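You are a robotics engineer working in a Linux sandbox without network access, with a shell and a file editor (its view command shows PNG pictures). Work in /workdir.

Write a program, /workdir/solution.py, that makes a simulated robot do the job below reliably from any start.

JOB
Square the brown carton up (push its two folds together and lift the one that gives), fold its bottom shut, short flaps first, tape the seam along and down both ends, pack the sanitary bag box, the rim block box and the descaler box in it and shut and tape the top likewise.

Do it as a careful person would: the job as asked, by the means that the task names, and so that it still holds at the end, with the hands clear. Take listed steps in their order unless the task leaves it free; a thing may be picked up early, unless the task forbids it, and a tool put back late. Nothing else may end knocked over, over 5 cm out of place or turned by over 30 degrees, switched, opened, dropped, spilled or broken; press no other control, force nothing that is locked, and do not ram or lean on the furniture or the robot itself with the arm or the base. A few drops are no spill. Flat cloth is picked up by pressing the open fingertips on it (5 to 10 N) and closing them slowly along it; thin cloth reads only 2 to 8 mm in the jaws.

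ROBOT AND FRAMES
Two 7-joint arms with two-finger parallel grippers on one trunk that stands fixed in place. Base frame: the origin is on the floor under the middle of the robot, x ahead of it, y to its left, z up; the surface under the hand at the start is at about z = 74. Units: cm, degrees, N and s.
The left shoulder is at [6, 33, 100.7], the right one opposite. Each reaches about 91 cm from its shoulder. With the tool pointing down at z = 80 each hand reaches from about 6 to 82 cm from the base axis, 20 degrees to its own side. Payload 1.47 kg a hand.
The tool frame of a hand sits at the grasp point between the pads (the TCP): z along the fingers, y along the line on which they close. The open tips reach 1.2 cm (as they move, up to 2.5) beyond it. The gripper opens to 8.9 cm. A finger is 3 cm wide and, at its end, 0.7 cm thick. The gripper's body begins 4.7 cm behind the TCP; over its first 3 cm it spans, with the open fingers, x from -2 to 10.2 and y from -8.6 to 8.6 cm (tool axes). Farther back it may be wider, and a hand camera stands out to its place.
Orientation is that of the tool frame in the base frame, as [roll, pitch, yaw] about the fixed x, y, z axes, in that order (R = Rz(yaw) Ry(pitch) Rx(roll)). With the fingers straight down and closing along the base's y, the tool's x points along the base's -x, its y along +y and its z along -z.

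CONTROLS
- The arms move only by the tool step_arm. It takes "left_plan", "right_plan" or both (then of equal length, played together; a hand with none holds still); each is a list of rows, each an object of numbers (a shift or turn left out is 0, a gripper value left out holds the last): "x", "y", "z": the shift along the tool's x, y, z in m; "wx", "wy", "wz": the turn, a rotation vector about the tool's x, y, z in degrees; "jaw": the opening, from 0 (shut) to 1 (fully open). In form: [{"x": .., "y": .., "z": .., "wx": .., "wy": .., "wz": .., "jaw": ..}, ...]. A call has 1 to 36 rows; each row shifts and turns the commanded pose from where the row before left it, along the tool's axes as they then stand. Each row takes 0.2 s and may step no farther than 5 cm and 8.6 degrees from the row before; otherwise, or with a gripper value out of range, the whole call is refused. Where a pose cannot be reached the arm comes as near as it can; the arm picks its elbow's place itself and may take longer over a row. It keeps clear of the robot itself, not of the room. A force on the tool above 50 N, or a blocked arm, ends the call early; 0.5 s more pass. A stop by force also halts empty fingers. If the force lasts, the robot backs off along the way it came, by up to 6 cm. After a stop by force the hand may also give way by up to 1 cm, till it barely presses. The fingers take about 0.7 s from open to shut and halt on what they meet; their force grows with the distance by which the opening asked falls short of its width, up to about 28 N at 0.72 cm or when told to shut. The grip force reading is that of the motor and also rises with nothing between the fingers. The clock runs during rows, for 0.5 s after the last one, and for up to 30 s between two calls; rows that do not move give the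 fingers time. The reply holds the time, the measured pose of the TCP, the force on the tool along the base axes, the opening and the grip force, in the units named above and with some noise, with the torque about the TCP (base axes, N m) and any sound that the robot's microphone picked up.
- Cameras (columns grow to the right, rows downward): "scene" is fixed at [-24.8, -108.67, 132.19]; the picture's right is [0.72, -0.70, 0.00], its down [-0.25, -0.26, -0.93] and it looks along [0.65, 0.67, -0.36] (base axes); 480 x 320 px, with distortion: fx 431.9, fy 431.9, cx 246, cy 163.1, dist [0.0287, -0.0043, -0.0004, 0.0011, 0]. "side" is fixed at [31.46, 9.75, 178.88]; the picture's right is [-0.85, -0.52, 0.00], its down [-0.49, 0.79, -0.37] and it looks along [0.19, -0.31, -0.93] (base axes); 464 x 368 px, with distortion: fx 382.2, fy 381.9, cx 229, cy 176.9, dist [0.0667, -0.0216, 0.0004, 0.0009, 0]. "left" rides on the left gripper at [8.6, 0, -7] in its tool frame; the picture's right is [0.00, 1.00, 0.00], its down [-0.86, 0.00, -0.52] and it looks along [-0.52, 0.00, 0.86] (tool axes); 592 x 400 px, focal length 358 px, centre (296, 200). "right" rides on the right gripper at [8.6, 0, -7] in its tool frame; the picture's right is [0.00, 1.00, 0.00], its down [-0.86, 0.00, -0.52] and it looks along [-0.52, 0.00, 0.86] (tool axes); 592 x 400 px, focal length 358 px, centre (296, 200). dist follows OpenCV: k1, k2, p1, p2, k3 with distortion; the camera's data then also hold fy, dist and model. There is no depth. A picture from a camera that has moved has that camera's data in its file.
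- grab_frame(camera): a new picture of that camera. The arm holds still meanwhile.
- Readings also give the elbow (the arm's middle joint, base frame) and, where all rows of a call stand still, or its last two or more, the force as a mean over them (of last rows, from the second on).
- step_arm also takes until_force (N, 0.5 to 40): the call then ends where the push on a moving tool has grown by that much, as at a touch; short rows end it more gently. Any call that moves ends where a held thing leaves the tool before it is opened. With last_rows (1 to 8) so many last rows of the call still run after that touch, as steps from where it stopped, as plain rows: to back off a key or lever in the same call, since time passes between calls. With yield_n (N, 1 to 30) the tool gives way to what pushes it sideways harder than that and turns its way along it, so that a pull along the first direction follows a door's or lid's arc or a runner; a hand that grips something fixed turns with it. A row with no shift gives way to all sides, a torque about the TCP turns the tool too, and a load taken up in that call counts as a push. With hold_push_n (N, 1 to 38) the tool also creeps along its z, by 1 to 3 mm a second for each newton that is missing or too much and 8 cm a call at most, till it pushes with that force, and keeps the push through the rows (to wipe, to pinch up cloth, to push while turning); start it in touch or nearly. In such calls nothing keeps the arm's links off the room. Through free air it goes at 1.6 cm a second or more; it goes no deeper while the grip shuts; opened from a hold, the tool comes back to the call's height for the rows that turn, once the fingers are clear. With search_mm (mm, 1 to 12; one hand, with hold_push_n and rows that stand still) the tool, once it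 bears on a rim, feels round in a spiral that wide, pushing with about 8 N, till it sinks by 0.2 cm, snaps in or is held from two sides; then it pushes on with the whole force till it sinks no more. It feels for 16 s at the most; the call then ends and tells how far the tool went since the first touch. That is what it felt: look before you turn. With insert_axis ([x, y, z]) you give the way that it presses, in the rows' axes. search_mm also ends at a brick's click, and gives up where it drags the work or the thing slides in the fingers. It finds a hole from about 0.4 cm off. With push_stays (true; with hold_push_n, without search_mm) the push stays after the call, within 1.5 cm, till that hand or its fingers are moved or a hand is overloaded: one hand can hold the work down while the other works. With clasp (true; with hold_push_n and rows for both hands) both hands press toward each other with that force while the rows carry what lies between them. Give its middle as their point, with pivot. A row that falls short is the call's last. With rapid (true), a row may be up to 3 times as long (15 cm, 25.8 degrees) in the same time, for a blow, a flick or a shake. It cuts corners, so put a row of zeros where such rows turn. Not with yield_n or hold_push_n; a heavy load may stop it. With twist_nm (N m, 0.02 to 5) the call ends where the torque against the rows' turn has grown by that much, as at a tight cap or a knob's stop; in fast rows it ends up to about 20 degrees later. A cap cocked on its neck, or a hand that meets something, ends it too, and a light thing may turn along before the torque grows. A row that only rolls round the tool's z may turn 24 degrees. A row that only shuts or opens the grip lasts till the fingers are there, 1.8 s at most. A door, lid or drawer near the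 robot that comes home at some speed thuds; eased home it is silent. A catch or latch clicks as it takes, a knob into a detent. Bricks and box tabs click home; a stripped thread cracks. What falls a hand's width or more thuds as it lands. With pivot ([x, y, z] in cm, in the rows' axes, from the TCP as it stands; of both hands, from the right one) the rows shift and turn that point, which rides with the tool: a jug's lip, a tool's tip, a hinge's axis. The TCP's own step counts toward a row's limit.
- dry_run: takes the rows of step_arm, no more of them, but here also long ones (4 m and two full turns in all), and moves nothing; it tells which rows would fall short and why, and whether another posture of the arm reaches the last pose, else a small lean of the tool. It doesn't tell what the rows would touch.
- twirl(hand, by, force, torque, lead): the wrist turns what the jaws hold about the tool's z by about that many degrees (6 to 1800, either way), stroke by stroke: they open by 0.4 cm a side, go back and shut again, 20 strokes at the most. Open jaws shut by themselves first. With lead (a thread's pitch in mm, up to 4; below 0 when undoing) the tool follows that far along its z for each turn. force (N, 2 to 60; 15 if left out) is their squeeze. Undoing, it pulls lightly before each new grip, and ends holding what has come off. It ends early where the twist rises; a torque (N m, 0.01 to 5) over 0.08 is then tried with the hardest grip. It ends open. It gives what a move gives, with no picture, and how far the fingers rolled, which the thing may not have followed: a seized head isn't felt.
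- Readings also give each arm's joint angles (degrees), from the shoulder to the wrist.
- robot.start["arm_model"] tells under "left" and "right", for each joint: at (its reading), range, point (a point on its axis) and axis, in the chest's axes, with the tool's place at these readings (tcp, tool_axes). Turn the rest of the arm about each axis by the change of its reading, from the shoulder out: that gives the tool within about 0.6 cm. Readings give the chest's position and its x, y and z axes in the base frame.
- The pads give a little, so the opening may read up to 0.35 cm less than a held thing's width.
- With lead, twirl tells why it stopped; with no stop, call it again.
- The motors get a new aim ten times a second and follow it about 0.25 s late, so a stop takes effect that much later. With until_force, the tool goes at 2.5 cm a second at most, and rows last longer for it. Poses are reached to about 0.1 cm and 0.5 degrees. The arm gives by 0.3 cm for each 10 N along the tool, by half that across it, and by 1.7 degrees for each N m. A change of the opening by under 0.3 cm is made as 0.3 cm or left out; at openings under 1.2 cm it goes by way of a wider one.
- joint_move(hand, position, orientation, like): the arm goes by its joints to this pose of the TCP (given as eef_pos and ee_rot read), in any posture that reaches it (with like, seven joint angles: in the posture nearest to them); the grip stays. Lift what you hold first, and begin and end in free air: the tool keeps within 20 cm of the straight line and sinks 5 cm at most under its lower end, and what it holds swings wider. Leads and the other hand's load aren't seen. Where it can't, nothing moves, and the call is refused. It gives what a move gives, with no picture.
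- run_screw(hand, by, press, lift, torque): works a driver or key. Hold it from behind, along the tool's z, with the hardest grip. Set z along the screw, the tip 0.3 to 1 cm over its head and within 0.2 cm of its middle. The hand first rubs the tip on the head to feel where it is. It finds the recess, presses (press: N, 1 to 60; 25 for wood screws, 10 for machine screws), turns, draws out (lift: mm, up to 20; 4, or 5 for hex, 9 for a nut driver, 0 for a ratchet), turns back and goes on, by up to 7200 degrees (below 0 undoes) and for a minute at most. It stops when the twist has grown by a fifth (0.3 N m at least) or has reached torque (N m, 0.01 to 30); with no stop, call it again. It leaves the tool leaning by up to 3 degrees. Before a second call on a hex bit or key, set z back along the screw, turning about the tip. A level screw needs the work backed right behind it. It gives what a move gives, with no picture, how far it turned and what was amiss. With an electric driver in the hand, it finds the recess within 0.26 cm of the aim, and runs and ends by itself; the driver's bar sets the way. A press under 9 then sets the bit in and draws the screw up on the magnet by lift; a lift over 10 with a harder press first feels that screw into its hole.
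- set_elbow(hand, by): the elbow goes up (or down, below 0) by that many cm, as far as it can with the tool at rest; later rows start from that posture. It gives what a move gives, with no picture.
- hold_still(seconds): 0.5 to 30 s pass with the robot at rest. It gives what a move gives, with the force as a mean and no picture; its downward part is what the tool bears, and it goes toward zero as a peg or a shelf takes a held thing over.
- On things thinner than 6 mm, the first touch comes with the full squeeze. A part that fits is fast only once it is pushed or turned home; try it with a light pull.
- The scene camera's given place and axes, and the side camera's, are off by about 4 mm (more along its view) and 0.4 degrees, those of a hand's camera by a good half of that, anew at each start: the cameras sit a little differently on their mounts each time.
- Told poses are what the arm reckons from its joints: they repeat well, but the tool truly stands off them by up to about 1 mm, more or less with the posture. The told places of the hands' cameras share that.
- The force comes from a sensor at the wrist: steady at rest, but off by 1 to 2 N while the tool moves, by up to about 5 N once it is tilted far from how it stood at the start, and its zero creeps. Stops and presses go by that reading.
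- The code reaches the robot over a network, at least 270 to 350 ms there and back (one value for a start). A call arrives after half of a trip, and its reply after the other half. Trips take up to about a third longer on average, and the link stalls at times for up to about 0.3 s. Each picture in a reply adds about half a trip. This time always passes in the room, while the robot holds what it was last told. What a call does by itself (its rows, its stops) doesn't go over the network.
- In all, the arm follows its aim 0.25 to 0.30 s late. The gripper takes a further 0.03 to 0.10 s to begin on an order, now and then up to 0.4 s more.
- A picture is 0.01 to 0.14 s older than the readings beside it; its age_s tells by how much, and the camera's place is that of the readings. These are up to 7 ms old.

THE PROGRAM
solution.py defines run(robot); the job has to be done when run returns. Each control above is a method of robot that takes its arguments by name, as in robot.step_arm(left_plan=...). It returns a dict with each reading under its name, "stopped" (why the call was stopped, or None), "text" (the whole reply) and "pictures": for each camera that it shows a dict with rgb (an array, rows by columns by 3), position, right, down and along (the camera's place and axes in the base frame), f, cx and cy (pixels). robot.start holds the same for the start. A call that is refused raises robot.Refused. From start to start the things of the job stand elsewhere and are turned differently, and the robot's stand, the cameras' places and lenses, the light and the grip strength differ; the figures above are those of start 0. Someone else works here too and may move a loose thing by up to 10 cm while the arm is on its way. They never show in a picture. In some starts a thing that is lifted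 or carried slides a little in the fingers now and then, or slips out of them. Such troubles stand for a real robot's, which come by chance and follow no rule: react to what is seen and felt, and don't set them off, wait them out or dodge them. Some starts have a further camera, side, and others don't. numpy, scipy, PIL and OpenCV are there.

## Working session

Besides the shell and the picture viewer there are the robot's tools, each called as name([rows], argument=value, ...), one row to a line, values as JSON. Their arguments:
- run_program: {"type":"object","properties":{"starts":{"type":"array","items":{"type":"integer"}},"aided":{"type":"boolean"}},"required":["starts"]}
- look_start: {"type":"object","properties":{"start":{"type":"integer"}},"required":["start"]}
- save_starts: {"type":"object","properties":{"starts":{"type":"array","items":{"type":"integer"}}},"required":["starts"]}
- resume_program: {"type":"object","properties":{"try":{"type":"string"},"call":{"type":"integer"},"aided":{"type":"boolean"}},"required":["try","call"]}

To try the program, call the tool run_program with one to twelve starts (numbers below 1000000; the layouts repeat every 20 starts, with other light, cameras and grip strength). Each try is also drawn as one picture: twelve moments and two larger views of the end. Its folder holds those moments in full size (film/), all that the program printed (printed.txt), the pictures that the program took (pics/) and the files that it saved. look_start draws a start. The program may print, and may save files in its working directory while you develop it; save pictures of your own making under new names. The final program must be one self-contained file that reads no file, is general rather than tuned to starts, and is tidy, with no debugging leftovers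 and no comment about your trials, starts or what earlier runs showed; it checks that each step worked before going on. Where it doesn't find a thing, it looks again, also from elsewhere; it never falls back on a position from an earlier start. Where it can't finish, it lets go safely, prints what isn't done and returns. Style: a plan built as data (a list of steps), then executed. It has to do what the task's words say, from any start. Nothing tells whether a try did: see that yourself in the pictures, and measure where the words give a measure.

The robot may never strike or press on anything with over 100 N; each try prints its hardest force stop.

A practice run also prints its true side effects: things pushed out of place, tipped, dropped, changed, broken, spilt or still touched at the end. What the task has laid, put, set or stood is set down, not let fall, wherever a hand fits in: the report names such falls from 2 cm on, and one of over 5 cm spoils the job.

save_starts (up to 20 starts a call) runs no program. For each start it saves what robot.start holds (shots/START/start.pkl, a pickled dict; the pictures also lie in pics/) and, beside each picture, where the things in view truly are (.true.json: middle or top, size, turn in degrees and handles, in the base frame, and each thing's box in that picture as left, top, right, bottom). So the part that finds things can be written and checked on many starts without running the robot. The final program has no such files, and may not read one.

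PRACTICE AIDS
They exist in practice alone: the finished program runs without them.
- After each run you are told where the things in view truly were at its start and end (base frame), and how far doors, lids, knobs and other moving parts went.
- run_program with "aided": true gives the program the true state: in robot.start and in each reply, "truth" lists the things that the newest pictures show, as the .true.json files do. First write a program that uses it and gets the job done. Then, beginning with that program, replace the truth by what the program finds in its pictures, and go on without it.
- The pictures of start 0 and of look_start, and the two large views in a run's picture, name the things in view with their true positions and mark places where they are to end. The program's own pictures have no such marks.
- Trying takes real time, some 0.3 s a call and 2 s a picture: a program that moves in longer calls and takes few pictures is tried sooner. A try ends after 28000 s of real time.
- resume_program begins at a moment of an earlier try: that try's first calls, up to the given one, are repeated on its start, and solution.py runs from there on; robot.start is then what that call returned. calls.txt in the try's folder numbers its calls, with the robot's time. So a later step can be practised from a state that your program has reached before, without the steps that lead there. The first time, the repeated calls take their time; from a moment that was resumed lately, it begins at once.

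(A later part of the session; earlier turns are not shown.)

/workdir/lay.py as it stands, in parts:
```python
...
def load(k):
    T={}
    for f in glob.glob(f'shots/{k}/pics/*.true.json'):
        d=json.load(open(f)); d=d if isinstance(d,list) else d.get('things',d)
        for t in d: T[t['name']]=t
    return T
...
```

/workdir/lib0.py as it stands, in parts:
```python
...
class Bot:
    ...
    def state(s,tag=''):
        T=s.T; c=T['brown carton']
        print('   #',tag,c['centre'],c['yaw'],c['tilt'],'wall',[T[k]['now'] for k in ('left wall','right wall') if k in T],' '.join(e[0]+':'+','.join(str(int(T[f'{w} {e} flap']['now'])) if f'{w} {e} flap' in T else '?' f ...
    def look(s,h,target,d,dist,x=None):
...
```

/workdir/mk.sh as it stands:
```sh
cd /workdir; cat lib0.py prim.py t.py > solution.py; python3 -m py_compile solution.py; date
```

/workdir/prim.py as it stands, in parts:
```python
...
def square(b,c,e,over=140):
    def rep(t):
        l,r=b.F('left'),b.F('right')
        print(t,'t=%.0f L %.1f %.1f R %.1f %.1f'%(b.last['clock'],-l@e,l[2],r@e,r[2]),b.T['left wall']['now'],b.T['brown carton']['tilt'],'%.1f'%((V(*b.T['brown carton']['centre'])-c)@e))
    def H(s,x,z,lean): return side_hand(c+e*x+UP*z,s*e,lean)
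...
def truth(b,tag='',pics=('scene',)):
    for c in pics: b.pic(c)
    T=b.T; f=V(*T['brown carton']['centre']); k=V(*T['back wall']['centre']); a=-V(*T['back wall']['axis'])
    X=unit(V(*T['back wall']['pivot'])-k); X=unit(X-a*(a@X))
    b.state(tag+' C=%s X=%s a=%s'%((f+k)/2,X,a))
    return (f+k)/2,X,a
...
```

View /workdir/v/a.png

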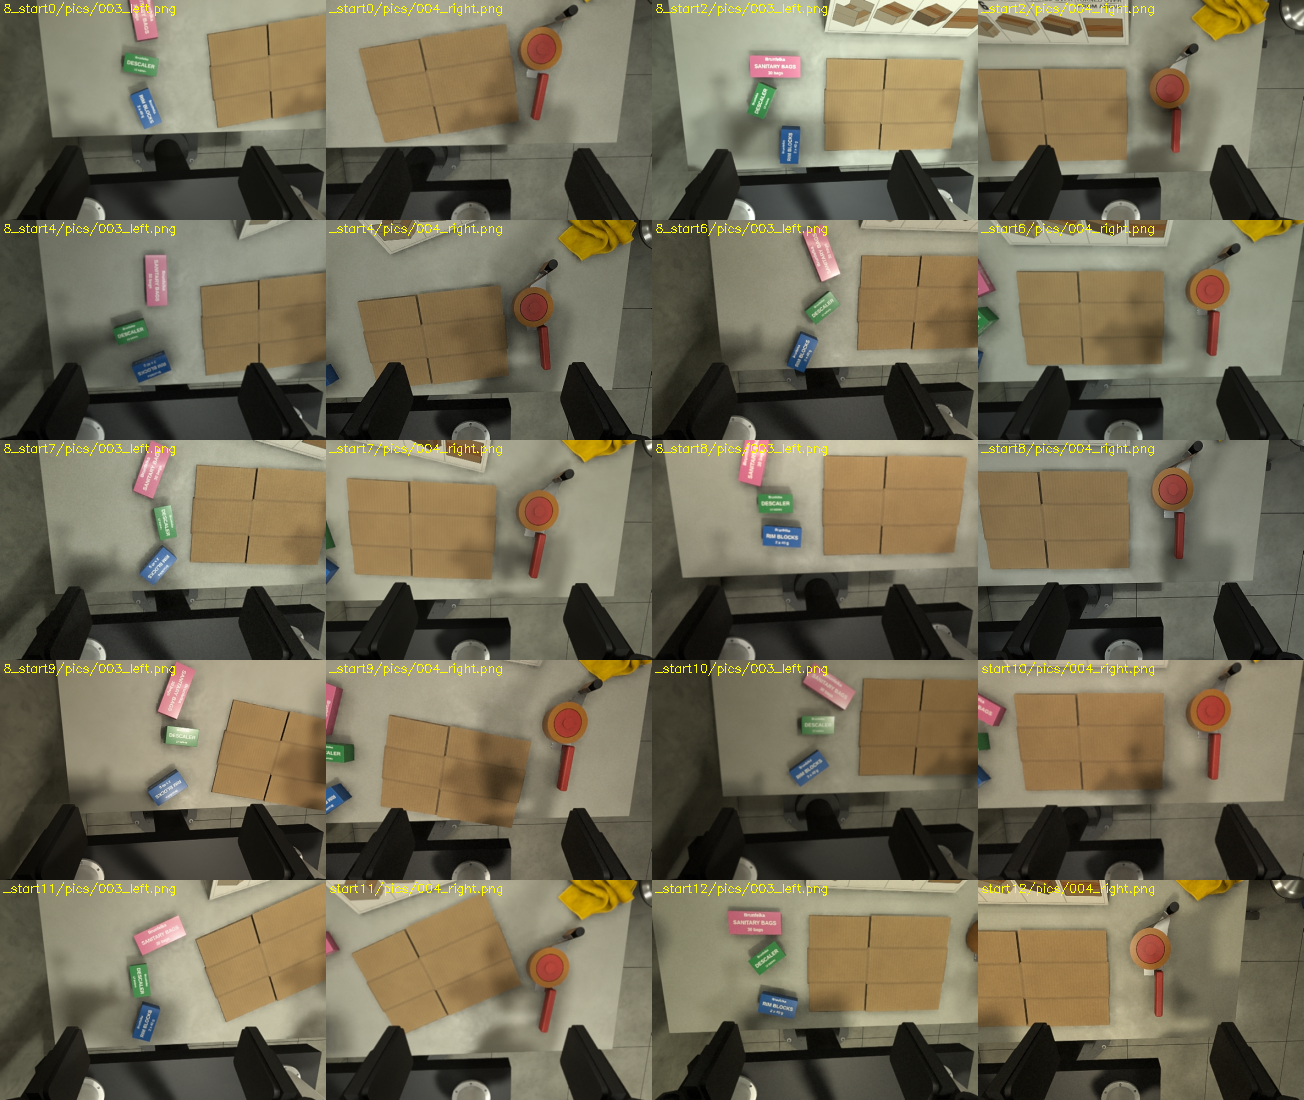

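```bash
cd /workdir; mkdir -p old data; cp lib0.py prim.py t.py old/; for k in 0 2 4 6 7 8 9 10 11 12; do cp runs/038_start$k/survey.pkl data/survey_$k.pkl; done
cat > core.py <<'EOF'
import cv2
import numpy as np
from scipy.spatial.transform import Rotation

HANDS = ('left', 'right')
UP = np.array([0.0, 0.0, 1.0])
TABLE = 74.0

# The carton, between the middles of its boards (cm).
LONG, SHORT, BOARD = 24.35, 17.35, 0.35
HALF_WALL, FLAP = 5.05, 8.55
SHORT_HINGE, SHORT_FLAP = 4.7, 8.5
REACH = HALF_WALL + FLAP


class Trouble(Exception):
    """A step did not come out as it should."""


# ---------------------------------------------------------------- geometry

def vec(*values):
    return np.array(values, float)


def unit(v):
    return np.asarray(v, float) / np.linalg.norm(v)


def cos_sin(degrees):
    return np.cos(np.radians(degrees)), np.sin(np.radians(degrees))


def heading(degrees):
    return vec(*cos_sin(degrees), 0)


def bearing(v):
    return np.degrees(np.arctan2(v[1], v[0]))


def wrap(degrees, period=360):
    return (degrees + period / 2) % period - period / 2


def turn(axis, degrees):
    return cv2.Rodrigues(unit(axis) * np.radians(degrees))[0]


def axes(z, x):
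    """Tool axes with the fingers along z and the camera toward x."""
    z = unit(z)
    x = unit(x - z * (x @ z))
    return np.column_stack([x, np.cross(z, x), z])


def at_height(point, height):
    return vec(point[0], point[1], TABLE + height)


def tip_length(jaw):
    return np.interp(jaw, [0, 0.5, 0.8, 1], [2.4, 2.35, 1.85, 1.2])


def finger_pose(tip, frame, jaw):
    """The pose that puts the fingertips' edge, on the side away from the camera, at tip."""
    return tip - frame @ vec(-1.5, 0, tip_length(jaw)), frame, jaw


def side_hand(tip, out, lean, roll=0, jaw=0.55):
    """Fingers down and leaning toward out, camera outward, swung about out by roll."""
    c, s = cos_sin(lean)
    return finger_pose(tip, turn(out, roll) @ axes(-UP * c - out * s, out), jaw)


def low_hand(tip, out, lean, jaw=0):
    """Fingers leaning toward out, camera on top."""
    c, s = cos_sin(lean)
    return finger_pose(tip, axes(-UP * c - out * s, -out), jaw)


def camera_pose(place, along, down):
    """The tool pose that puts the hand's camera at place."""
    along = unit(along)
    down = unit(down - along * (down @ along))
    mount = np.column_stack([vec(0, 1, 0), vec(-0.856, 0, -0.517), vec(-0.517, 0, 0.856)])
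    frame = Rotation.from_matrix(np.column_stack([np.cross(down, along), down, along]) @ mount.T).as_matrix()
    return place - frame @ vec(8.6, 0, -7), frame, None


def shifted(pose, by, jaw=None):
    return pose[0] + by, pose[1], jaw


# ---------------------------------------------------------------- the arms

class Chain:
    """One arm's joints, to foresee how a way turns them."""

    def __init__(self, model, chest, chest_axes):
        self.rest = vec(*model['at'])
        self.low, self.high = np.array(model['range'], float).T
        self.points = np.array(model['point']) @ chest_axes + chest
        self.axes = np.array([unit(a) for a in model['axis']]) @ chest_axes
        self.tcp = vec(*model['tcp']) @ chest_axes + chest
        self.frame = (np.array(model['tool_axes']) @ chest_axes).T

    def forward(self, q):
        R, t, points, directions = np.eye(3), np.zeros(3), [], []
        for point, axis, angle in zip(self.points, self.axes, q - self.rest):
            points.append(R @ point + t)
            directions.append(R @ axis)
            step = turn(axis, angle)
            t, R = t + R @ (point - step @ point), R @ step
        return R @ self.tcp + t, R @ self.frame, np.array(points), np.array(directions)

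    def follow(self, pose, q):
        """The joint angles near q that reach the pose, and what they miss it by."""
        for _ in range(40):
            p, R, points, directions = self.forward(q)
            error = np.r_[pose[0] - p, 20 * cv2.Rodrigues(pose[1] @ R.T)[0].ravel()]
            if np.linalg.norm(error) < 0.05:
                break
            J = np.vstack([np.cross(directions, p - points).T, 20 * directions.T])
            change = np.degrees(J.T @ np.linalg.solve(J @ J.T + 0.5 * np.eye(6), error))
            q = np.clip(q + change * min(1, 15 / np.abs(change).max()), self.low, self.high)
        return q, np.linalg.norm(error)


class Arms:
    """Moves the hands through poses (position, axes, jaw) given in the base frame."""

    def __init__(self, robot, model):
        self.robot = robot
        self.reply = robot.hold_still(seconds=0.5)
        chest, chest_axes = vec(*self.reply['chest position']), np.array(self.reply['chest axes'])
        self.chains = {h: Chain(model[h], chest, chest_axes) for h in HANDS}
        self.aim = {h: self.pose(h) for h in HANDS}
        self.sounds = ''

    def pose(self, hand):
        frame = Rotation.from_euler('xyz', self.reply[hand + '_ee_rot'], degrees=True).as_matrix()
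        return vec(*self.reply[hand + '_eef_pos']), frame, None

    def joints(self, hand):
        return vec(*self.reply[hand + '_joint angles'])

    def force(self, hand):
        return vec(*self.reply[hand + '_contact_force'])

    def opening(self, hand):
        return self.reply[hand + '_gripper_width']

    def wait(self, seconds=0.5):
        self.reply = self.robot.hold_still(seconds=seconds)

    def grip(self, **jaws):
        self.reply = self.robot.step_arm(**{h + '_plan': [{'jaw': float(j)}] for h, j in jaws.items()})

    def rows(self, ways, step, swing):
        rows, here = {h: [] for h in ways}, {h: self.aim[h] for h in ways}
        for i in range(max(map(len, ways.values()))):
            goals = {h: way[min(i, len(way) - 1)] for h, way in ways.items()}
            turns = {h: Rotation.from_matrix(here[h][1].T @ goals[h][1]).as_rotvec(degrees=True) for h in ways}
            need = max(max(np.linalg.norm(goals[h][0] - here[h][0]) / step, np.linalg.norm(turns[h]) / swing)
                       for h in ways)
            count = max(1, int(np.ceil(need - 1e-6)))
            for h in ways:
                frame, part = here[h][1], Rotation.from_rotvec(turns[h] / count, degrees=True).as_matrix()
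                for _ in range(count):
                    shift = frame.T @ (goals[h][0] - here[h][0]) / count / 100
                    row = dict(zip(('x', 'y', 'z', 'wx', 'wy', 'wz'), map(float, [*shift, *turns[h] / count])))
                    if goals[h][2] is not None:
                        row['jaw'] = float(goals[h][2])
                    rows[h].append(row)
                    frame = frame @ part
            here = goals
        return rows

    def go(self, step=4.0, swing=8.0, touch=None, **ways):
        """Takes each named hand through its pose or poses. With touch, tells whether it met something."""
        ways = {h: [way] if isinstance(way, tuple) else list(way) for h, way in ways.items()}
        rows = self.rows(ways, step, swing)
        extra = {'until_force': touch} if touch else {}
        self.sounds = ''
        for i in range(0, max(map(len, rows.values())), 36):
            self.reply = self.robot.step_arm(**{h + '_plan': r[i:i + 36] for h, r in rows.items()}, **extra)
            self.sounds += ' '.join(line for line in self.reply['text'].split('\n') if line.startswith('heard'))
            if self.reply['stopped']:
                self.aim = {h: self.pose(h) for h in HANDS}
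                if touch and 'as was asked' in self.reply['stopped']:
                    return True
                raise Trouble('a move was stopped: ' + self.reply['stopped'])
        short = []
        for h, way in ways.items():
            here, give = self.pose(h), np.linalg.norm(self.force(h))
            miss = np.linalg.norm(here[0] - way[-1][0]) - 0.1 * give
            twist = np.degrees(Rotation.from_matrix(here[1].T @ way[-1][1]).magnitude()) - 0.5 * give
            self.aim[h] = here if miss > 0.4 or twist > 2 else way[-1]
            if miss > 1.5 or twist > 6:
                short.append(f'the {h} hand fell short by {miss:.1f} cm and {twist:.0f} degrees')
        if short:
            raise Trouble(' and '.join(short))
        return False

    def sweep(self, hand, start, goal, q, count, wrist=None):
        """A straight way that rolls the hand in the sense which keeps its joints in range."""
        chain, R0, R1 = self.chains[hand], start[1], goal[1]
        axis = np.cross(R0[:, 2], R1[:, 2])
        tilt = np.degrees(np.arctan2(np.linalg.norm(axis), R0[:, 2] @ R1[:, 2]))
        axis = axis if tilt > 1e-3 else R0[:, 0]
        roll = bearing(((turn(axis, tilt) @ R0).T @ R1)[:, 0])
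        options = []
        for r in (roll, roll - np.copysign(360, roll)):
            way, joints, cost = [], q, 0.05 * abs(r)
            for k in np.arange(1, count + 1) / count:
                way.append((start[0] + (goal[0] - start[0]) * k, turn(axis, tilt * k) @ R0 @ turn(UP, r * k), goal[2]))
                joints, miss = chain.follow(way[-1], joints)
                cost += 10 * miss
            cost += np.maximum(0, 25 - np.minimum(joints - chain.low, chain.high - joints)).sum()
            options.append((cost + (0 if wrist is None else abs(joints[6] - wrist)), way))
        return min(options, key=lambda option: option[0])[1]

    def travel(self, swing=8.0, wrist=None, **goals):
        """Moves through free air to the goals."""
        ways = {}
        for h, goal in goals.items():
            way = self.sweep(h, self.aim[h], goal, self.joints(h), 12, wrist)
            ways[h] = way
        need = max(max(np.linalg.norm(w[1][0] - w[0][0]) / 4.5,
                       np.degrees(Rotation.from_matrix(w[0][1].T @ w[1][1]).magnitude()) / swing) for w in ways.values())
        count = max(2, int(np.ceil(12.3 * need)))
        self.go(step=5.0, swing=swing + 0.3,
                **{h: self.sweep(h, self.aim[h], goal, self.joints(h), count, wrist) for h, goal in goals.items()})


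class Carton:
    """The carton's walls: their middle, the way e along the front wall, the way n from it
    to the back wall, and the angle between front and left wall."""

    def __init__(self, middle, e, n, angle=90.0):
        self.middle, self.e, self.n, self.angle = middle, e, n, angle
        self.axis = np.cross(n, e)
        c, s = cos_sin(angle)
        self.side = c * e + s * n

    def point(self, along, across, height=0.0):
        """along and across run from -1 to 1 between the walls; height is toward the top, in cm."""
        return self.middle + along * LONG / 2 * self.e + across * SHORT / 2 * self.side + height * self.axis
EOF
cat > steps.py <<'EOF'


# ---------------------------------------------------------------- the steps

def both(ways):
    """Splits a list of (left pose, right pose) into the two hands' ways."""
    return {'left': [w[0] for w in ways], 'right': [w[1] for w in ways]}


def between(keys, count):
    """The keys, with so many even steps from each to the next."""
    keys = np.array(keys, float)
    return [a + (b - a) * k / count for a, b in zip(keys, keys[1:]) for k in range(1, count + 1)]


def drag_flat(job, flat, middle, yaw):
    """Slides the flat carton under both hands' fingertips."""
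    def hands(x, y, yaw, height):
        e = heading(yaw)
        return [side_hand(vec(x, y, TABLE + height) + s * 11 * e, s * e, 0) for s in (-1, 1)]

    arms, start = job.arms, (*flat.middle[:2], bearing(flat.e))
    end = (*middle[:2], start[2] + wrap(yaw - start[2]))
    arms.travel(**dict(zip(HANDS, hands(*start, 14))))
    arms.go(**both([hands(*start, 2.5)]))
    arms.go(step=0.5, **both([hands(*start, 0.35)]))
    job.note('pressed')
    arms.go(step=1.0, swing=3, **both([hands(*k, 0.35) for k in between([start, end], 6)]))
    job.note('dragged')
    arms.go(step=2.0, **both([hands(*end, 14)]))


def push_folds(job, flat):
    """Pushes the folds together, lifts the left one, and lets the opened carton down on its front wall."""
    arms, e = job.arms, flat.e
    apex = at_height(flat.middle, 0) + (LONG - SHORT) / 2 * e

    def hands(front, right, squeeze, lean, lift=0.0):
        (cf, sf), (cr, sr) = cos_sin(front), cos_sin(right)
        skin = BOARD * max(sf, sr) - squeeze
        low = 0.2 + lift
        return (side_hand(apex - (24 * cf + skin) * e + max(low, 24 * sf - 2.6) * UP, -e, lean),
                side_hand(apex + (17 * cr + skin) * e + max(0.2, 17 * sr - 2.6) * UP, e, lean))

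    arms.travel(**dict(zip(HANDS, [shifted(p, 14 * UP, 0.55) for p in hands(0, 0, -1, 0)])))
    arms.go(**both([hands(0, 0, -1, 0)]))
    arms.go(step=0.5, **both([hands(0, 0, 0.5, 0)]))
    job.note('touch')
    arms.go(step=0.4, **both([hands(0, 0, 0.6, 0, 2), hands(0, 0, 1.6, 0, 2)]))
    job.note('crack')
    keys = [(5, 0, 1.5, 0, 2), (12, 8, 1.3, 0, 2), (22, 22, 0.6, 3, 2), (35, 40, 0.3, 10, 2), (48, 60, 0.2, 16, 2)]
    for k in zip(keys, keys[1:]):
        arms.go(**both([hands(*k) for k in between(k, 6)])); job.note('open')
    arms.wait(3)
    keys = [keys[-1], (32, 58, 0.2, 14, 0), (16, 54, 0.2, 10, 0), (5, 50, 0, 5, 0), (0, 42, -0.5, 3, 0), (0, 25, -1, 3, 0)]
    for k in zip(keys, keys[1:]):
        arms.go(**both([hands(*k) for k in between(k, 6)])); job.note('lay')
    arms.go(**{h: shifted(arms.aim[h], 24 * UP) for h in HANDS})


def stand_up(job, box, middle, yaw):
    """Takes the lying carton by the upper flap that faces the robot and stands it on its far end."""
    arms, e = job.arms, box.e
    inward = np.cross(UP, e)
    c, s = cos_sin(40)

    def hand(pitch, point, e, jaw):
        ahead = turn(e, -pitch) @ np.cross(UP, e)
        return point, axes(c * ahead + s * e, e), jaw

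    edge = box.point(0, 1) - REACH * inward - 3.5 * e
    grasp = hand(12, edge + 0.6 * inward, e, 0.7)
    arms.travel(left=shifted(grasp, 14 * UP - 7 * grasp[1][:, 2], 0.7))
    arms.go(left=shifted(grasp, -7 * grasp[1][:, 2]))
    job.note('before', 'left')
    arms.go(step=1.5, left=grasp)
    arms.grip(left=0)
    job.note('pinched')
    away = grasp[0] - box.middle
    way = []
    for k in np.linspace(0, 1, 16)[1:]:
        swing = turn(UP, k * wrap(yaw - bearing(e))) @ turn(e, -90 * k)
        centre = at_height(box.middle + (middle - box.middle) * k,
                           np.interp(k, [0, 0.15, 0.5, 0.75, 1], [box.middle[2] - TABLE, 11, 15.5, 16.5, 15.5]))
        way.append(hand(12 + (90 + 15 - 12) * k, centre + swing @ away, swing @ e, 0))
    arms.go(step=2.5, swing=5, left=way[:7]); job.note('half')
    arms.go(step=2.5, swing=5, left=way[7:]); job.note('turned')
    arms.go(step=0.6, swing=4, left=hand(92, way[-1][0] - 1.7 * UP, heading(yaw), 0)); job.note('down')
    arms.grip(left=0.6)
    arms.go(left=shifted(arms.aim['left'], 6 * UP - 4 * arms.aim['left'][1][:, 2])); job.note('free')
EOF
cat > dev.py <<'EOF'


import pickle
np.set_printoptions(precision=1, suppress=True, linewidth=170)
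MODEL=pickle.load(open('/workdir/shots/1/start.pkl','rb'))['arm_model'] if False else None
class Spy:
    """robot wrapper that keeps the truth"""
    def __init__(s,robot): s.r=robot; s.T={}; s.start=robot.start; s.Refused=robot.Refused; s.keep(robot.start); s.shots=[]
    def keep(s,r):
        for t in r.get('truth') or []: s.T[t['name'].replace('brown carton ','')]=t
        return r
    def __getattr__(s,k):
        f=getattr(s.r,k); return lambda **kw: s.keep(f(**kw))
class Dev:
    def __init__(s,robot):
        s.spy=Spy(robot); s.arms=Arms(s.spy,robot.start.get('arm_model') or ARM_MODEL); s.spy.grab_frame(camera='scene'); s.f0={h:np.zeros(3) for h in HANDS}
    def box(s):
        T=s.spy.T; k=vec(*T['back wall']['centre']); f=vec(*T['brown carton']['centre']); a=-vec(*T['back wall']['axis'])
        e=vec(*T['back wall']['pivot'])-k; e=unit(e-a*(a@e)); n=np.cross(e,a); n=n if n@(k-f)>0 else -n
        return Carton((f+k)/2,e,n,T['left wall']['now'])
    def note(s,tag,cam=None):
        A=s.arms; T=s.spy.T; b=s.box()
        if cam: s.spy.grab_frame(camera=cam)
        print(f"{tag} t={A.reply['clock']:.0f} L{A.force('left')} R{A.force('right')} w={A.opening('left'):.1f},{A.opening('right'):.1f} C={b.middle} e={bearing(b.e):.0f}/{np.degrees(np.arcsin(b.e[2])):.0f} az={b.axis[2]:.2f} th={b.angle:.0f}",' '.join(e[0]+':'+','.join(str(int(T[f'{w} {e} flap']['now'])) if f'{w} {e} flap' in T else '?' for w in ('left','right','front','back')) for e in ('bottom','top')),A.sounds[7:])
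    def q(s): print('   q',s.arms.joints('left').round().astype(int),s.arms.joints('right').round().astype(int))
EOF
python3 - <<'EOF'
s=open('/workdir/lib0.py').read()
m=[l for l in s.split('\n') if l.startswith('MODEL=')][0]
d=open('/workdir/dev.py').read().replace("MODEL=pickle.load(open('/workdir/shots/1/start.pkl','rb'))['arm_model'] if False else None","ARM_"+m)
open('/workdir/dev.py','w').write(d)
EOF
cat > t.py <<'EOF'
def run(robot):
    job=Dev(robot); A=job.arms; job.note('start')
    drag_flat(job,job.box(),vec(45,-21,0),268); job.q()
    push_folds(job,job.box()); job.note('lying','scene'); job.q()
    A.travel(right=shifted(A.aim['right'],vec(0,-8,6)))
    stand_up(job,job.box(),vec(45,-21,0),268); job.note('end','scene'); job.q()
EOF
echo 'cd /workdir; cat core.py $(ls vis.py 2>/dev/null) steps.py dev.py t.py > solution.py; python3 -m py_compile solution.py; date' > mk.sh; sh mk.sh; python3 -c "
import pickle; d=pickle.load(open('/workdir/shots/1/start.pkl','rb')); print(d.keys())"
```

```text
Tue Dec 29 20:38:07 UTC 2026
dict_keys(['stopped', 'text', 'clock', 'left_eef_pos', 'left_ee_rot', 'left_contact_force', 'left_ft_torque', 'left_gripper_width', 'left_grasp_force', 'left_joint angles', 'left_elbow', 'right_eef_pos', 'right_ee_rot', 'right_contact_force', 'right_ft_torque', 'right_gripper_width', 'right_grasp_force', 'right_joint angles', 'right_elbow', 'chest position', 'chest axes', 'pictures', 'arm_model'])
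```

run_program(starts=[1], aided=true)

```text
start 1: the program crashed; ended at 20 s after 8 calls; force stops 0; side effects: none; picture: runs/039_start1/film.png
truly, at the start (base frame, cm): brown carton middle [47.6, -11.6, 74.2], turned -108.0 degrees; sanitary bag box middle [58.8, 11.9, 75.4], turned 88.0 degrees; brown carton inside top [43.4, -10.2, 82.8], turned -108.0 degrees; rim block box middle [33.9, 16.1, 76.0], turned 83.0 degrees; descaler box middle [44.2, 9.6, 76.3], turned 77.0 degrees; brown carton left bottom flap middle [40.2, -5.4, 74.9], turned to 0.0 degrees (shut 90.0, open 0.0); brown carton back wall middle [42.4, -27.7, 75.2], turned to 178.0 degrees (shut 90.0, open 0.0); brown carton left wall middle [48.7, -8.2, 74.9], turned to 2.0 degrees (shut 90.0, open 0.0); brown carton back bottom flap middle [33.4, -24.8, 75.2], turned to 0.0 degrees (shut 90.0, open 0.0); brown carton back top flap middle [51.3, -30.6, 75.2], turned to 0.0 degrees (shut 90.0, open 0.0); brown carton front bottom flap middle [38.7, -8.7, 74.2], turned to 0.0 degrees (shut 90.0, open 0.0); brown carton left top flap middle [57.3, -11.0, 74.9], turned to 0.0 degrees (shut 90.0, open 0.0); brown carton front top flap middle [56.6, -14.5, 74.2], turned to 0.0 degrees (shut 90.0, open 0.0); red tape gun middle [50.7, -53.5, 76.9], turned -4.0 degrees
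truly, at the end (base frame, cm): brown carton middle [45.5, -12.4, 74.2], turned -93.0 degrees; sanitary bag box middle [58.8, 11.9, 75.4], turned 88.0 degrees; brown carton inside top [41.0, -12.2, 82.8], turned -93.0 degrees; rim block box middle [33.9, 16.1, 76.0], turned 83.0 degrees; descaler box middle [44.2, 9.6, 76.3], turned 77.0 degrees; brown carton left wall middle [45.6, -8.9, 74.9], turned to 2.0 degrees (shut 90.0, open 0.0); brown carton back wall middle [44.6, -29.4, 75.2], turned to 178.0 degrees (shut 90.0, open 0.0); brown carton left bottom flap middle [36.6, -8.5, 74.9], turned to 0.0 degrees (shut 90.0, open 0.0); brown carton left top flap middle [54.6, -9.3, 74.9], turned to 0.0 degrees (shut 90.0, open 0.0); brown carton right bottom flap middle [35.5, -32.5, 74.5], turned to 0.0 degrees (shut 90.0, open 0.0); brown carton back top flap middle [54.0, -29.8, 75.2], turned to 0.0 degrees (shut 90.0, open 0.0); brown carton back bottom flap middle [35.3, -28.9, 75.2], turned to 0.0 degrees (shut 90.0, open 0.0); brown carton front bottom flap middle [36.1, -12.0, 74.2], turned to 0.0 degrees (shut 90.0, open 0.0); brown carton front top flap middle [54.8, -12.9, 74.2], turned to 0.0 degrees (shut 90.0, open 0.0); red tape gun middle [50.7, -53.5, 76.9], turned -4.0 degrees; carton leaflet middle [85.5, -29.7, 87.3], turned -88.0 degrees
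truly, parts that move: brown carton left bottom flap turns from 90 (shut) to 0 (open) degrees: 0 at the start, 0 to 0 on the way, 0 at the end; brown carton back wall turns from 90 (shut) to 0 (open) degrees: 178 at the start, 178 to 178 on the way, 178 at the end; brown carton left wall turns from 90 (shut) to 0 (open) degrees: 2 at the start, 2 to 2 on the way, 2 at the end; brown carton back bottom flap turns from 90 (shut) to 0 (open) degrees: 0 at the start, 0 to 0 on the way, 0 at the end; brown carton back top flap turns from 90 (shut) to 0 (open) degrees: 0 at the start, 0 to 0 on the way, 0 at the end; brown carton front bottom flap turns from 90 (shut) to 0 (open) degrees: 0 at the start, 0 to 0 on the way, 0 at the end; brown carton left top flap turns from 90 (shut) to 0 (open) degrees: 0 at the start, 0 to 0 on the way, 0 at the end; brown carton front top flap turns from 90 (shut) to 0 (open) degrees: 0 at the start, 0 to 0 on the way, 0 at the end
start t=1 L[0. 0. 0.] R[ 0.   0.  -0.2] w=8.9,8.9 C=[ 45.  -19.6  74.7] e=-108/-1 az=-0.00 th=2 b:0,?,0,0 t:0,?,0,0 
pressed t=16 L[-2.3  2.7  8.7] R[-3.7 -1.6 15.9] w=5.0,5.0 C=[ 45.  -19.6  74.7] e=-108/-1 az=-0.00 th=2 b:0,?,0,0 t:0,?,0,0 
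dragged t=18 L[-0.6  3.   8.6] R[-4.4  0.4 15. ] w=5.0,5.1 C=[ 45.  -20.9  74.7] e=-93/-1 az=-0.00 th=2 b:0,?,0,0 t:0,?,0,0 
Traceback (most recent call last):
  File "solution.py", line 367, in run
    drag_flat(job,job.box(),vec(45,-21,0),268); job.q()
    ~~~~~~~~~^^^^^^^^^^^^^^^^^^^^^^^^^^^^^^^^^
  File "solution.py", line 279, in drag_flat
    arms.go(step=2.0, **both([hands(*end, 14)]))
    ~~~~~~~^^^^^^^^^^^^^^^^^^^^^^^^^^^^^^^^^^^^^
  File "solution.py", line 193, in go
    raise Trouble('a move was stopped: ' + self.reply['stopped'])
<run_path>.Trouble: a move was stopped: stopped in row 3 (right hand): the held thing left the tool; the commanded pose is now the measured one
```

```bash
cd /workdir; ls; cat mk.sh; cat core.py
```

```text
__pycache__
bp.py
core.py
data
dev.py
hv.py
ikt.py
k1.py
k2.py
last.sh
lay.py
lib0.py
mk.sh
mont.py
old
pics
prim.py
pv.sh
runs
shots
solution.py
start0
steps.py
t.py
v
cd /workdir; cat core.py $(ls vis.py 2>/dev/null) steps.py dev.py t.py > solution.py; python3 -m py_compile solution.py; date
import cv2
import numpy as np
from scipy.spatial.transform import Rotation

HANDS = ('left', 'right')
UP = np.array([0.0, 0.0, 1.0])
TABLE = 74.0

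# The carton, between the middles of its boards (cm).
LONG, SHORT, BOARD = 24.35, 17.35, 0.35
HALF_WALL, FLAP = 5.05, 8.55
SHORT_HINGE, SHORT_FLAP = 4.7, 8.5
REACH = HALF_WALL + FLAP


class Trouble(Exception):
    """A step did not come out as it should."""


# ---------------------------------------------------------------- geometry

def vec(*values):
    return np.array(values, float)


def unit(v):
    return np.asarray(v, float) / np.linalg.norm(v)


def cos_sin(degrees):
    return np.cos(np.radians(degrees)), np.sin(np.radians(degrees))


def heading(degrees):
    return vec(*cos_sin(degrees), 0)


def bearing(v):
    return np.degrees(np.arctan2(v[1], v[0]))


def wrap(degrees, period=360):
    return (degrees + period / 2) % period - period / 2


def turn(axis, degrees):
    return cv2.Rodrigues(unit(axis) * np.radians(degrees))[0]


def axes(z, x):
    """Tool axes with the fingers along z and the camera toward x."""
    z = unit(z)
    x = unit(x - z * (x @ z))
    return np.column_stack([x, np.cross(z, x), z])


def at_height(point, height):
    return vec(point[0], point[1], TABLE + height)


def tip_length(jaw):
    return np.interp(jaw, [0, 0.5, 0.8, 1], [2.4, 2.35, 1.85, 1.2])


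def finger_pose(tip, frame, jaw):
    """The pose that puts the fingertips' edge, on the side away from the camera, at tip."""
    return tip - frame @ vec(-1.5, 0, tip_length(jaw)), frame, jaw


def side_hand(tip, out, lean, roll=0, jaw=0.55):
    """Fingers down and leaning toward out, camera outward, swung about out by roll."""
    c, s = cos_sin(lean)
    return finger_pose(tip, turn(out, roll) @ axes(-UP * c - out * s, out), jaw)


def low_hand(tip, out, lean, jaw=0):
    """Fingers leaning toward out, camera on top."""
    c, s = cos_sin(lean)
    return finger_pose(tip, axes(-UP * c - out * s, -out), jaw)


def camera_pose(place, along, down):
    """The tool pose that puts the hand's camera at place."""
    along = unit(along)
    down = unit(down - along * (down @ along))
    mount = np.column_stack([vec(0, 1, 0), vec(-0.856, 0, -0.517), vec(-0.517, 0, 0.856)])
    frame = Rotation.from_matrix(np.column_stack([np.cross(down, along), down, along]) @ mount.T).as_matrix()
    return place - frame @ vec(8.6, 0, -7), frame, None


def shifted(pose, by, jaw=None):
    return pose[0] + by, pose[1], jaw


# ---------------------------------------------------------------- the arms

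class Chain:
    """One arm's joints, to foresee how a way turns them."""

    def __init__(self, model, chest, chest_axes):
        self.rest = vec(*model['at'])
        self.low, self.high = np.array(model['range'], float).T
        self.points = np.array(model['point']) @ chest_axes + chest
        self.axes = np.array([unit(a) for a in model['axis']]) @ chest_axes
        self.tcp = vec(*model['tcp']) @ chest_axes + chest
        self.frame = (np.array(model['tool_axes']) @ chest_axes).T

    def forward(self, q):
        R, t, points, directions = np.eye(3), np.zeros(3), [], []
        for point, axis, angle in zip(self.points, self.axes, q - self.rest):
            points.append(R @ point + t)
            directions.append(R @ axis)
            step = turn(axis, angle)
            t, R = t + R @ (point - step @ point), R @ step
        return R @ self.tcp + t, R @ self.frame, np.array(points), np.array(directions)

    def follow(self, pose, q):
        """The joint angles near q that reach the pose, and what they miss it by."""
        for _ in range(40):
            p, R, points, directions = self.forward(q)
            error = np.r_[pose[0] - p, 20 * cv2.Rodrigues(pose[1] @ R.T)[0].ravel()]
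            if np.linalg.norm(error) < 0.05:
                break
            J = np.vstack([np.cross(directions, p - points).T, 20 * directions.T])
            change = np.degrees(J.T @ np.linalg.solve(J @ J.T + 0.5 * np.eye(6), error))
            q = np.clip(q + change * min(1, 15 / np.abs(change).max()), self.low, self.high)
        return q, np.linalg.norm(error)


class Arms:
    """Moves the hands through poses (position, axes, jaw) given in the base frame."""

    def __init__(self, robot, model):
        self.robot = robot
        self.reply = robot.hold_still(seconds=0.5)
        chest, chest_axes = vec(*self.reply['chest position']), np.array(self.reply['chest axes'])
        self.chains = {h: Chain(model[h], chest, chest_axes) for h in HANDS}
        self.aim = {h: self.pose(h) for h in HANDS}
        self.sounds = ''

    def pose(self, hand):
        frame = Rotation.from_euler('xyz', self.reply[hand + '_ee_rot'], degrees=True).as_matrix()
        return vec(*self.reply[hand + '_eef_pos']), frame, None

    def joints(self, hand):
        return vec(*self.reply[hand + '_joint angles'])

    def force(self, hand):
        return vec(*self.reply[hand + '_contact_force'])

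    def opening(self, hand):
        return self.reply[hand + '_gripper_width']

    def wait(self, seconds=0.5):
        self.reply = self.robot.hold_still(seconds=seconds)

    def grip(self, **jaws):
        self.reply = self.robot.step_arm(**{h + '_plan': [{'jaw': float(j)}] for h, j in jaws.items()})

    def rows(self, ways, step, swing):
        rows, here = {h: [] for h in ways}, {h: self.aim[h] for h in ways}
        for i in range(max(map(len, ways.values()))):
            goals = {h: way[min(i, len(way) - 1)] for h, way in ways.items()}
            turns = {h: Rotation.from_matrix(here[h][1].T @ goals[h][1]).as_rotvec(degrees=True) for h in ways}
            need = max(max(np.linalg.norm(goals[h][0] - here[h][0]) / step, np.linalg.norm(turns[h]) / swing)
                       for h in ways)
            count = max(1, int(np.ceil(need - 1e-6)))
            for h in ways:
                frame, part = here[h][1], Rotation.from_rotvec(turns[h] / count, degrees=True).as_matrix()
                for _ in range(count):
                    shift = frame.T @ (goals[h][0] - here[h][0]) / count / 100
                    row = dict(zip(('x', 'y', 'z', 'wx', 'wy', 'wz'), map(float, [*shift, *turns[h] / count])))
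                    if goals[h][2] is not None:
                        row['jaw'] = float(goals[h][2])
                    rows[h].append(row)
                    frame = frame @ part
            here = goals
        return rows

    def go(self, step=4.0, swing=8.0, touch=None, **ways):
        """Takes each named hand through its pose or poses. With touch, tells whether it met something."""
        ways = {h: [way] if isinstance(way, tuple) else list(way) for h, way in ways.items()}
        rows = self.rows(ways, step, swing)
        extra = {'until_force': touch} if touch else {}
        self.sounds = ''
        for i in range(0, max(map(len, rows.values())), 36):
            self.reply = self.robot.step_arm(**{h + '_plan': r[i:i + 36] for h, r in rows.items()}, **extra)
            self.sounds += ' '.join(line for line in self.reply['text'].split('\n') if line.startswith('heard'))
            if self.reply['stopped']:
                self.aim = {h: self.pose(h) for h in HANDS}
                if touch and 'as was asked' in self.reply['stopped']:
                    return True
                raise Trouble('a move was stopped: ' + self.reply['stopped'])
        short = []
        for h, way in ways.items():
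            here, give = self.pose(h), np.linalg.norm(self.force(h))
            miss = np.linalg.norm(here[0] - way[-1][0]) - 0.1 * give
            twist = np.degrees(Rotation.from_matrix(here[1].T @ way[-1][1]).magnitude()) - 0.5 * give
            self.aim[h] = here if miss > 0.4 or twist > 2 else way[-1]
            if miss > 1.5 or twist > 6:
                short.append(f'the {h} hand fell short by {miss:.1f} cm and {twist:.0f} degrees')
        if short:
            raise Trouble(' and '.join(short))
        return False

    def sweep(self, hand, start, goal, q, count, wrist=None):
        """A straight way that rolls the hand in the sense which keeps its joints in range."""
        chain, R0, R1 = self.chains[hand], start[1], goal[1]
        axis = np.cross(R0[:, 2], R1[:, 2])
        tilt = np.degrees(np.arctan2(np.linalg.norm(axis), R0[:, 2] @ R1[:, 2]))
        axis = axis if tilt > 1e-3 else R0[:, 0]
        roll = bearing(((turn(axis, tilt) @ R0).T @ R1)[:, 0])
        options = []
        for r in (roll, roll - np.copysign(360, roll)):
            way, joints, cost = [], q, 0.05 * abs(r)
            for k in np.arange(1, count + 1) / count:
                way.append((start[0] + (goal[0] - start[0]) * k, turn(axis, tilt * k) @ R0 @ turn(UP, r * k), goal[2]))
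                joints, miss = chain.follow(way[-1], joints)
                cost += 10 * miss
            cost += np.maximum(0, 25 - np.minimum(joints - chain.low, chain.high - joints)).sum()
            options.append((cost + (0 if wrist is None else abs(joints[6] - wrist)), way))
        return min(options, key=lambda option: option[0])[1]

    def travel(self, swing=8.0, wrist=None, **goals):
        """Moves through free air to the goals."""
        ways = {}
        for h, goal in goals.items():
            way = self.sweep(h, self.aim[h], goal, self.joints(h), 12, wrist)
            ways[h] = way
        need = max(max(np.linalg.norm(w[1][0] - w[0][0]) / 4.5,
                       np.degrees(Rotation.from_matrix(w[0][1].T @ w[1][1]).magnitude()) / swing) for w in ways.values())
        count = max(2, int(np.ceil(12.3 * need)))
        self.go(step=5.0, swing=swing + 0.3,
                **{h: self.sweep(h, self.aim[h], goal, self.joints(h), count, wrist) for h, goal in goals.items()})


class Carton:
    """The carton's walls: their middle, the way e along the front wall, the way n from it
    to the back wall, and the angle between front and left wall."""

    def __init__(self, middle, e, n, angle=90.0):
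        self.middle, self.e, self.n, self.angle = middle, e, n, angle
        self.axis = np.cross(n, e)
        c, s = cos_sin(angle)
        self.side = c * e + s * n

    def point(self, along, across, height=0.0):
        """along and across run from -1 to 1 between the walls; height is toward the top, in cm."""
        return self.middle + along * LONG / 2 * self.e + across * SHORT / 2 * self.side + height * self.axis
```

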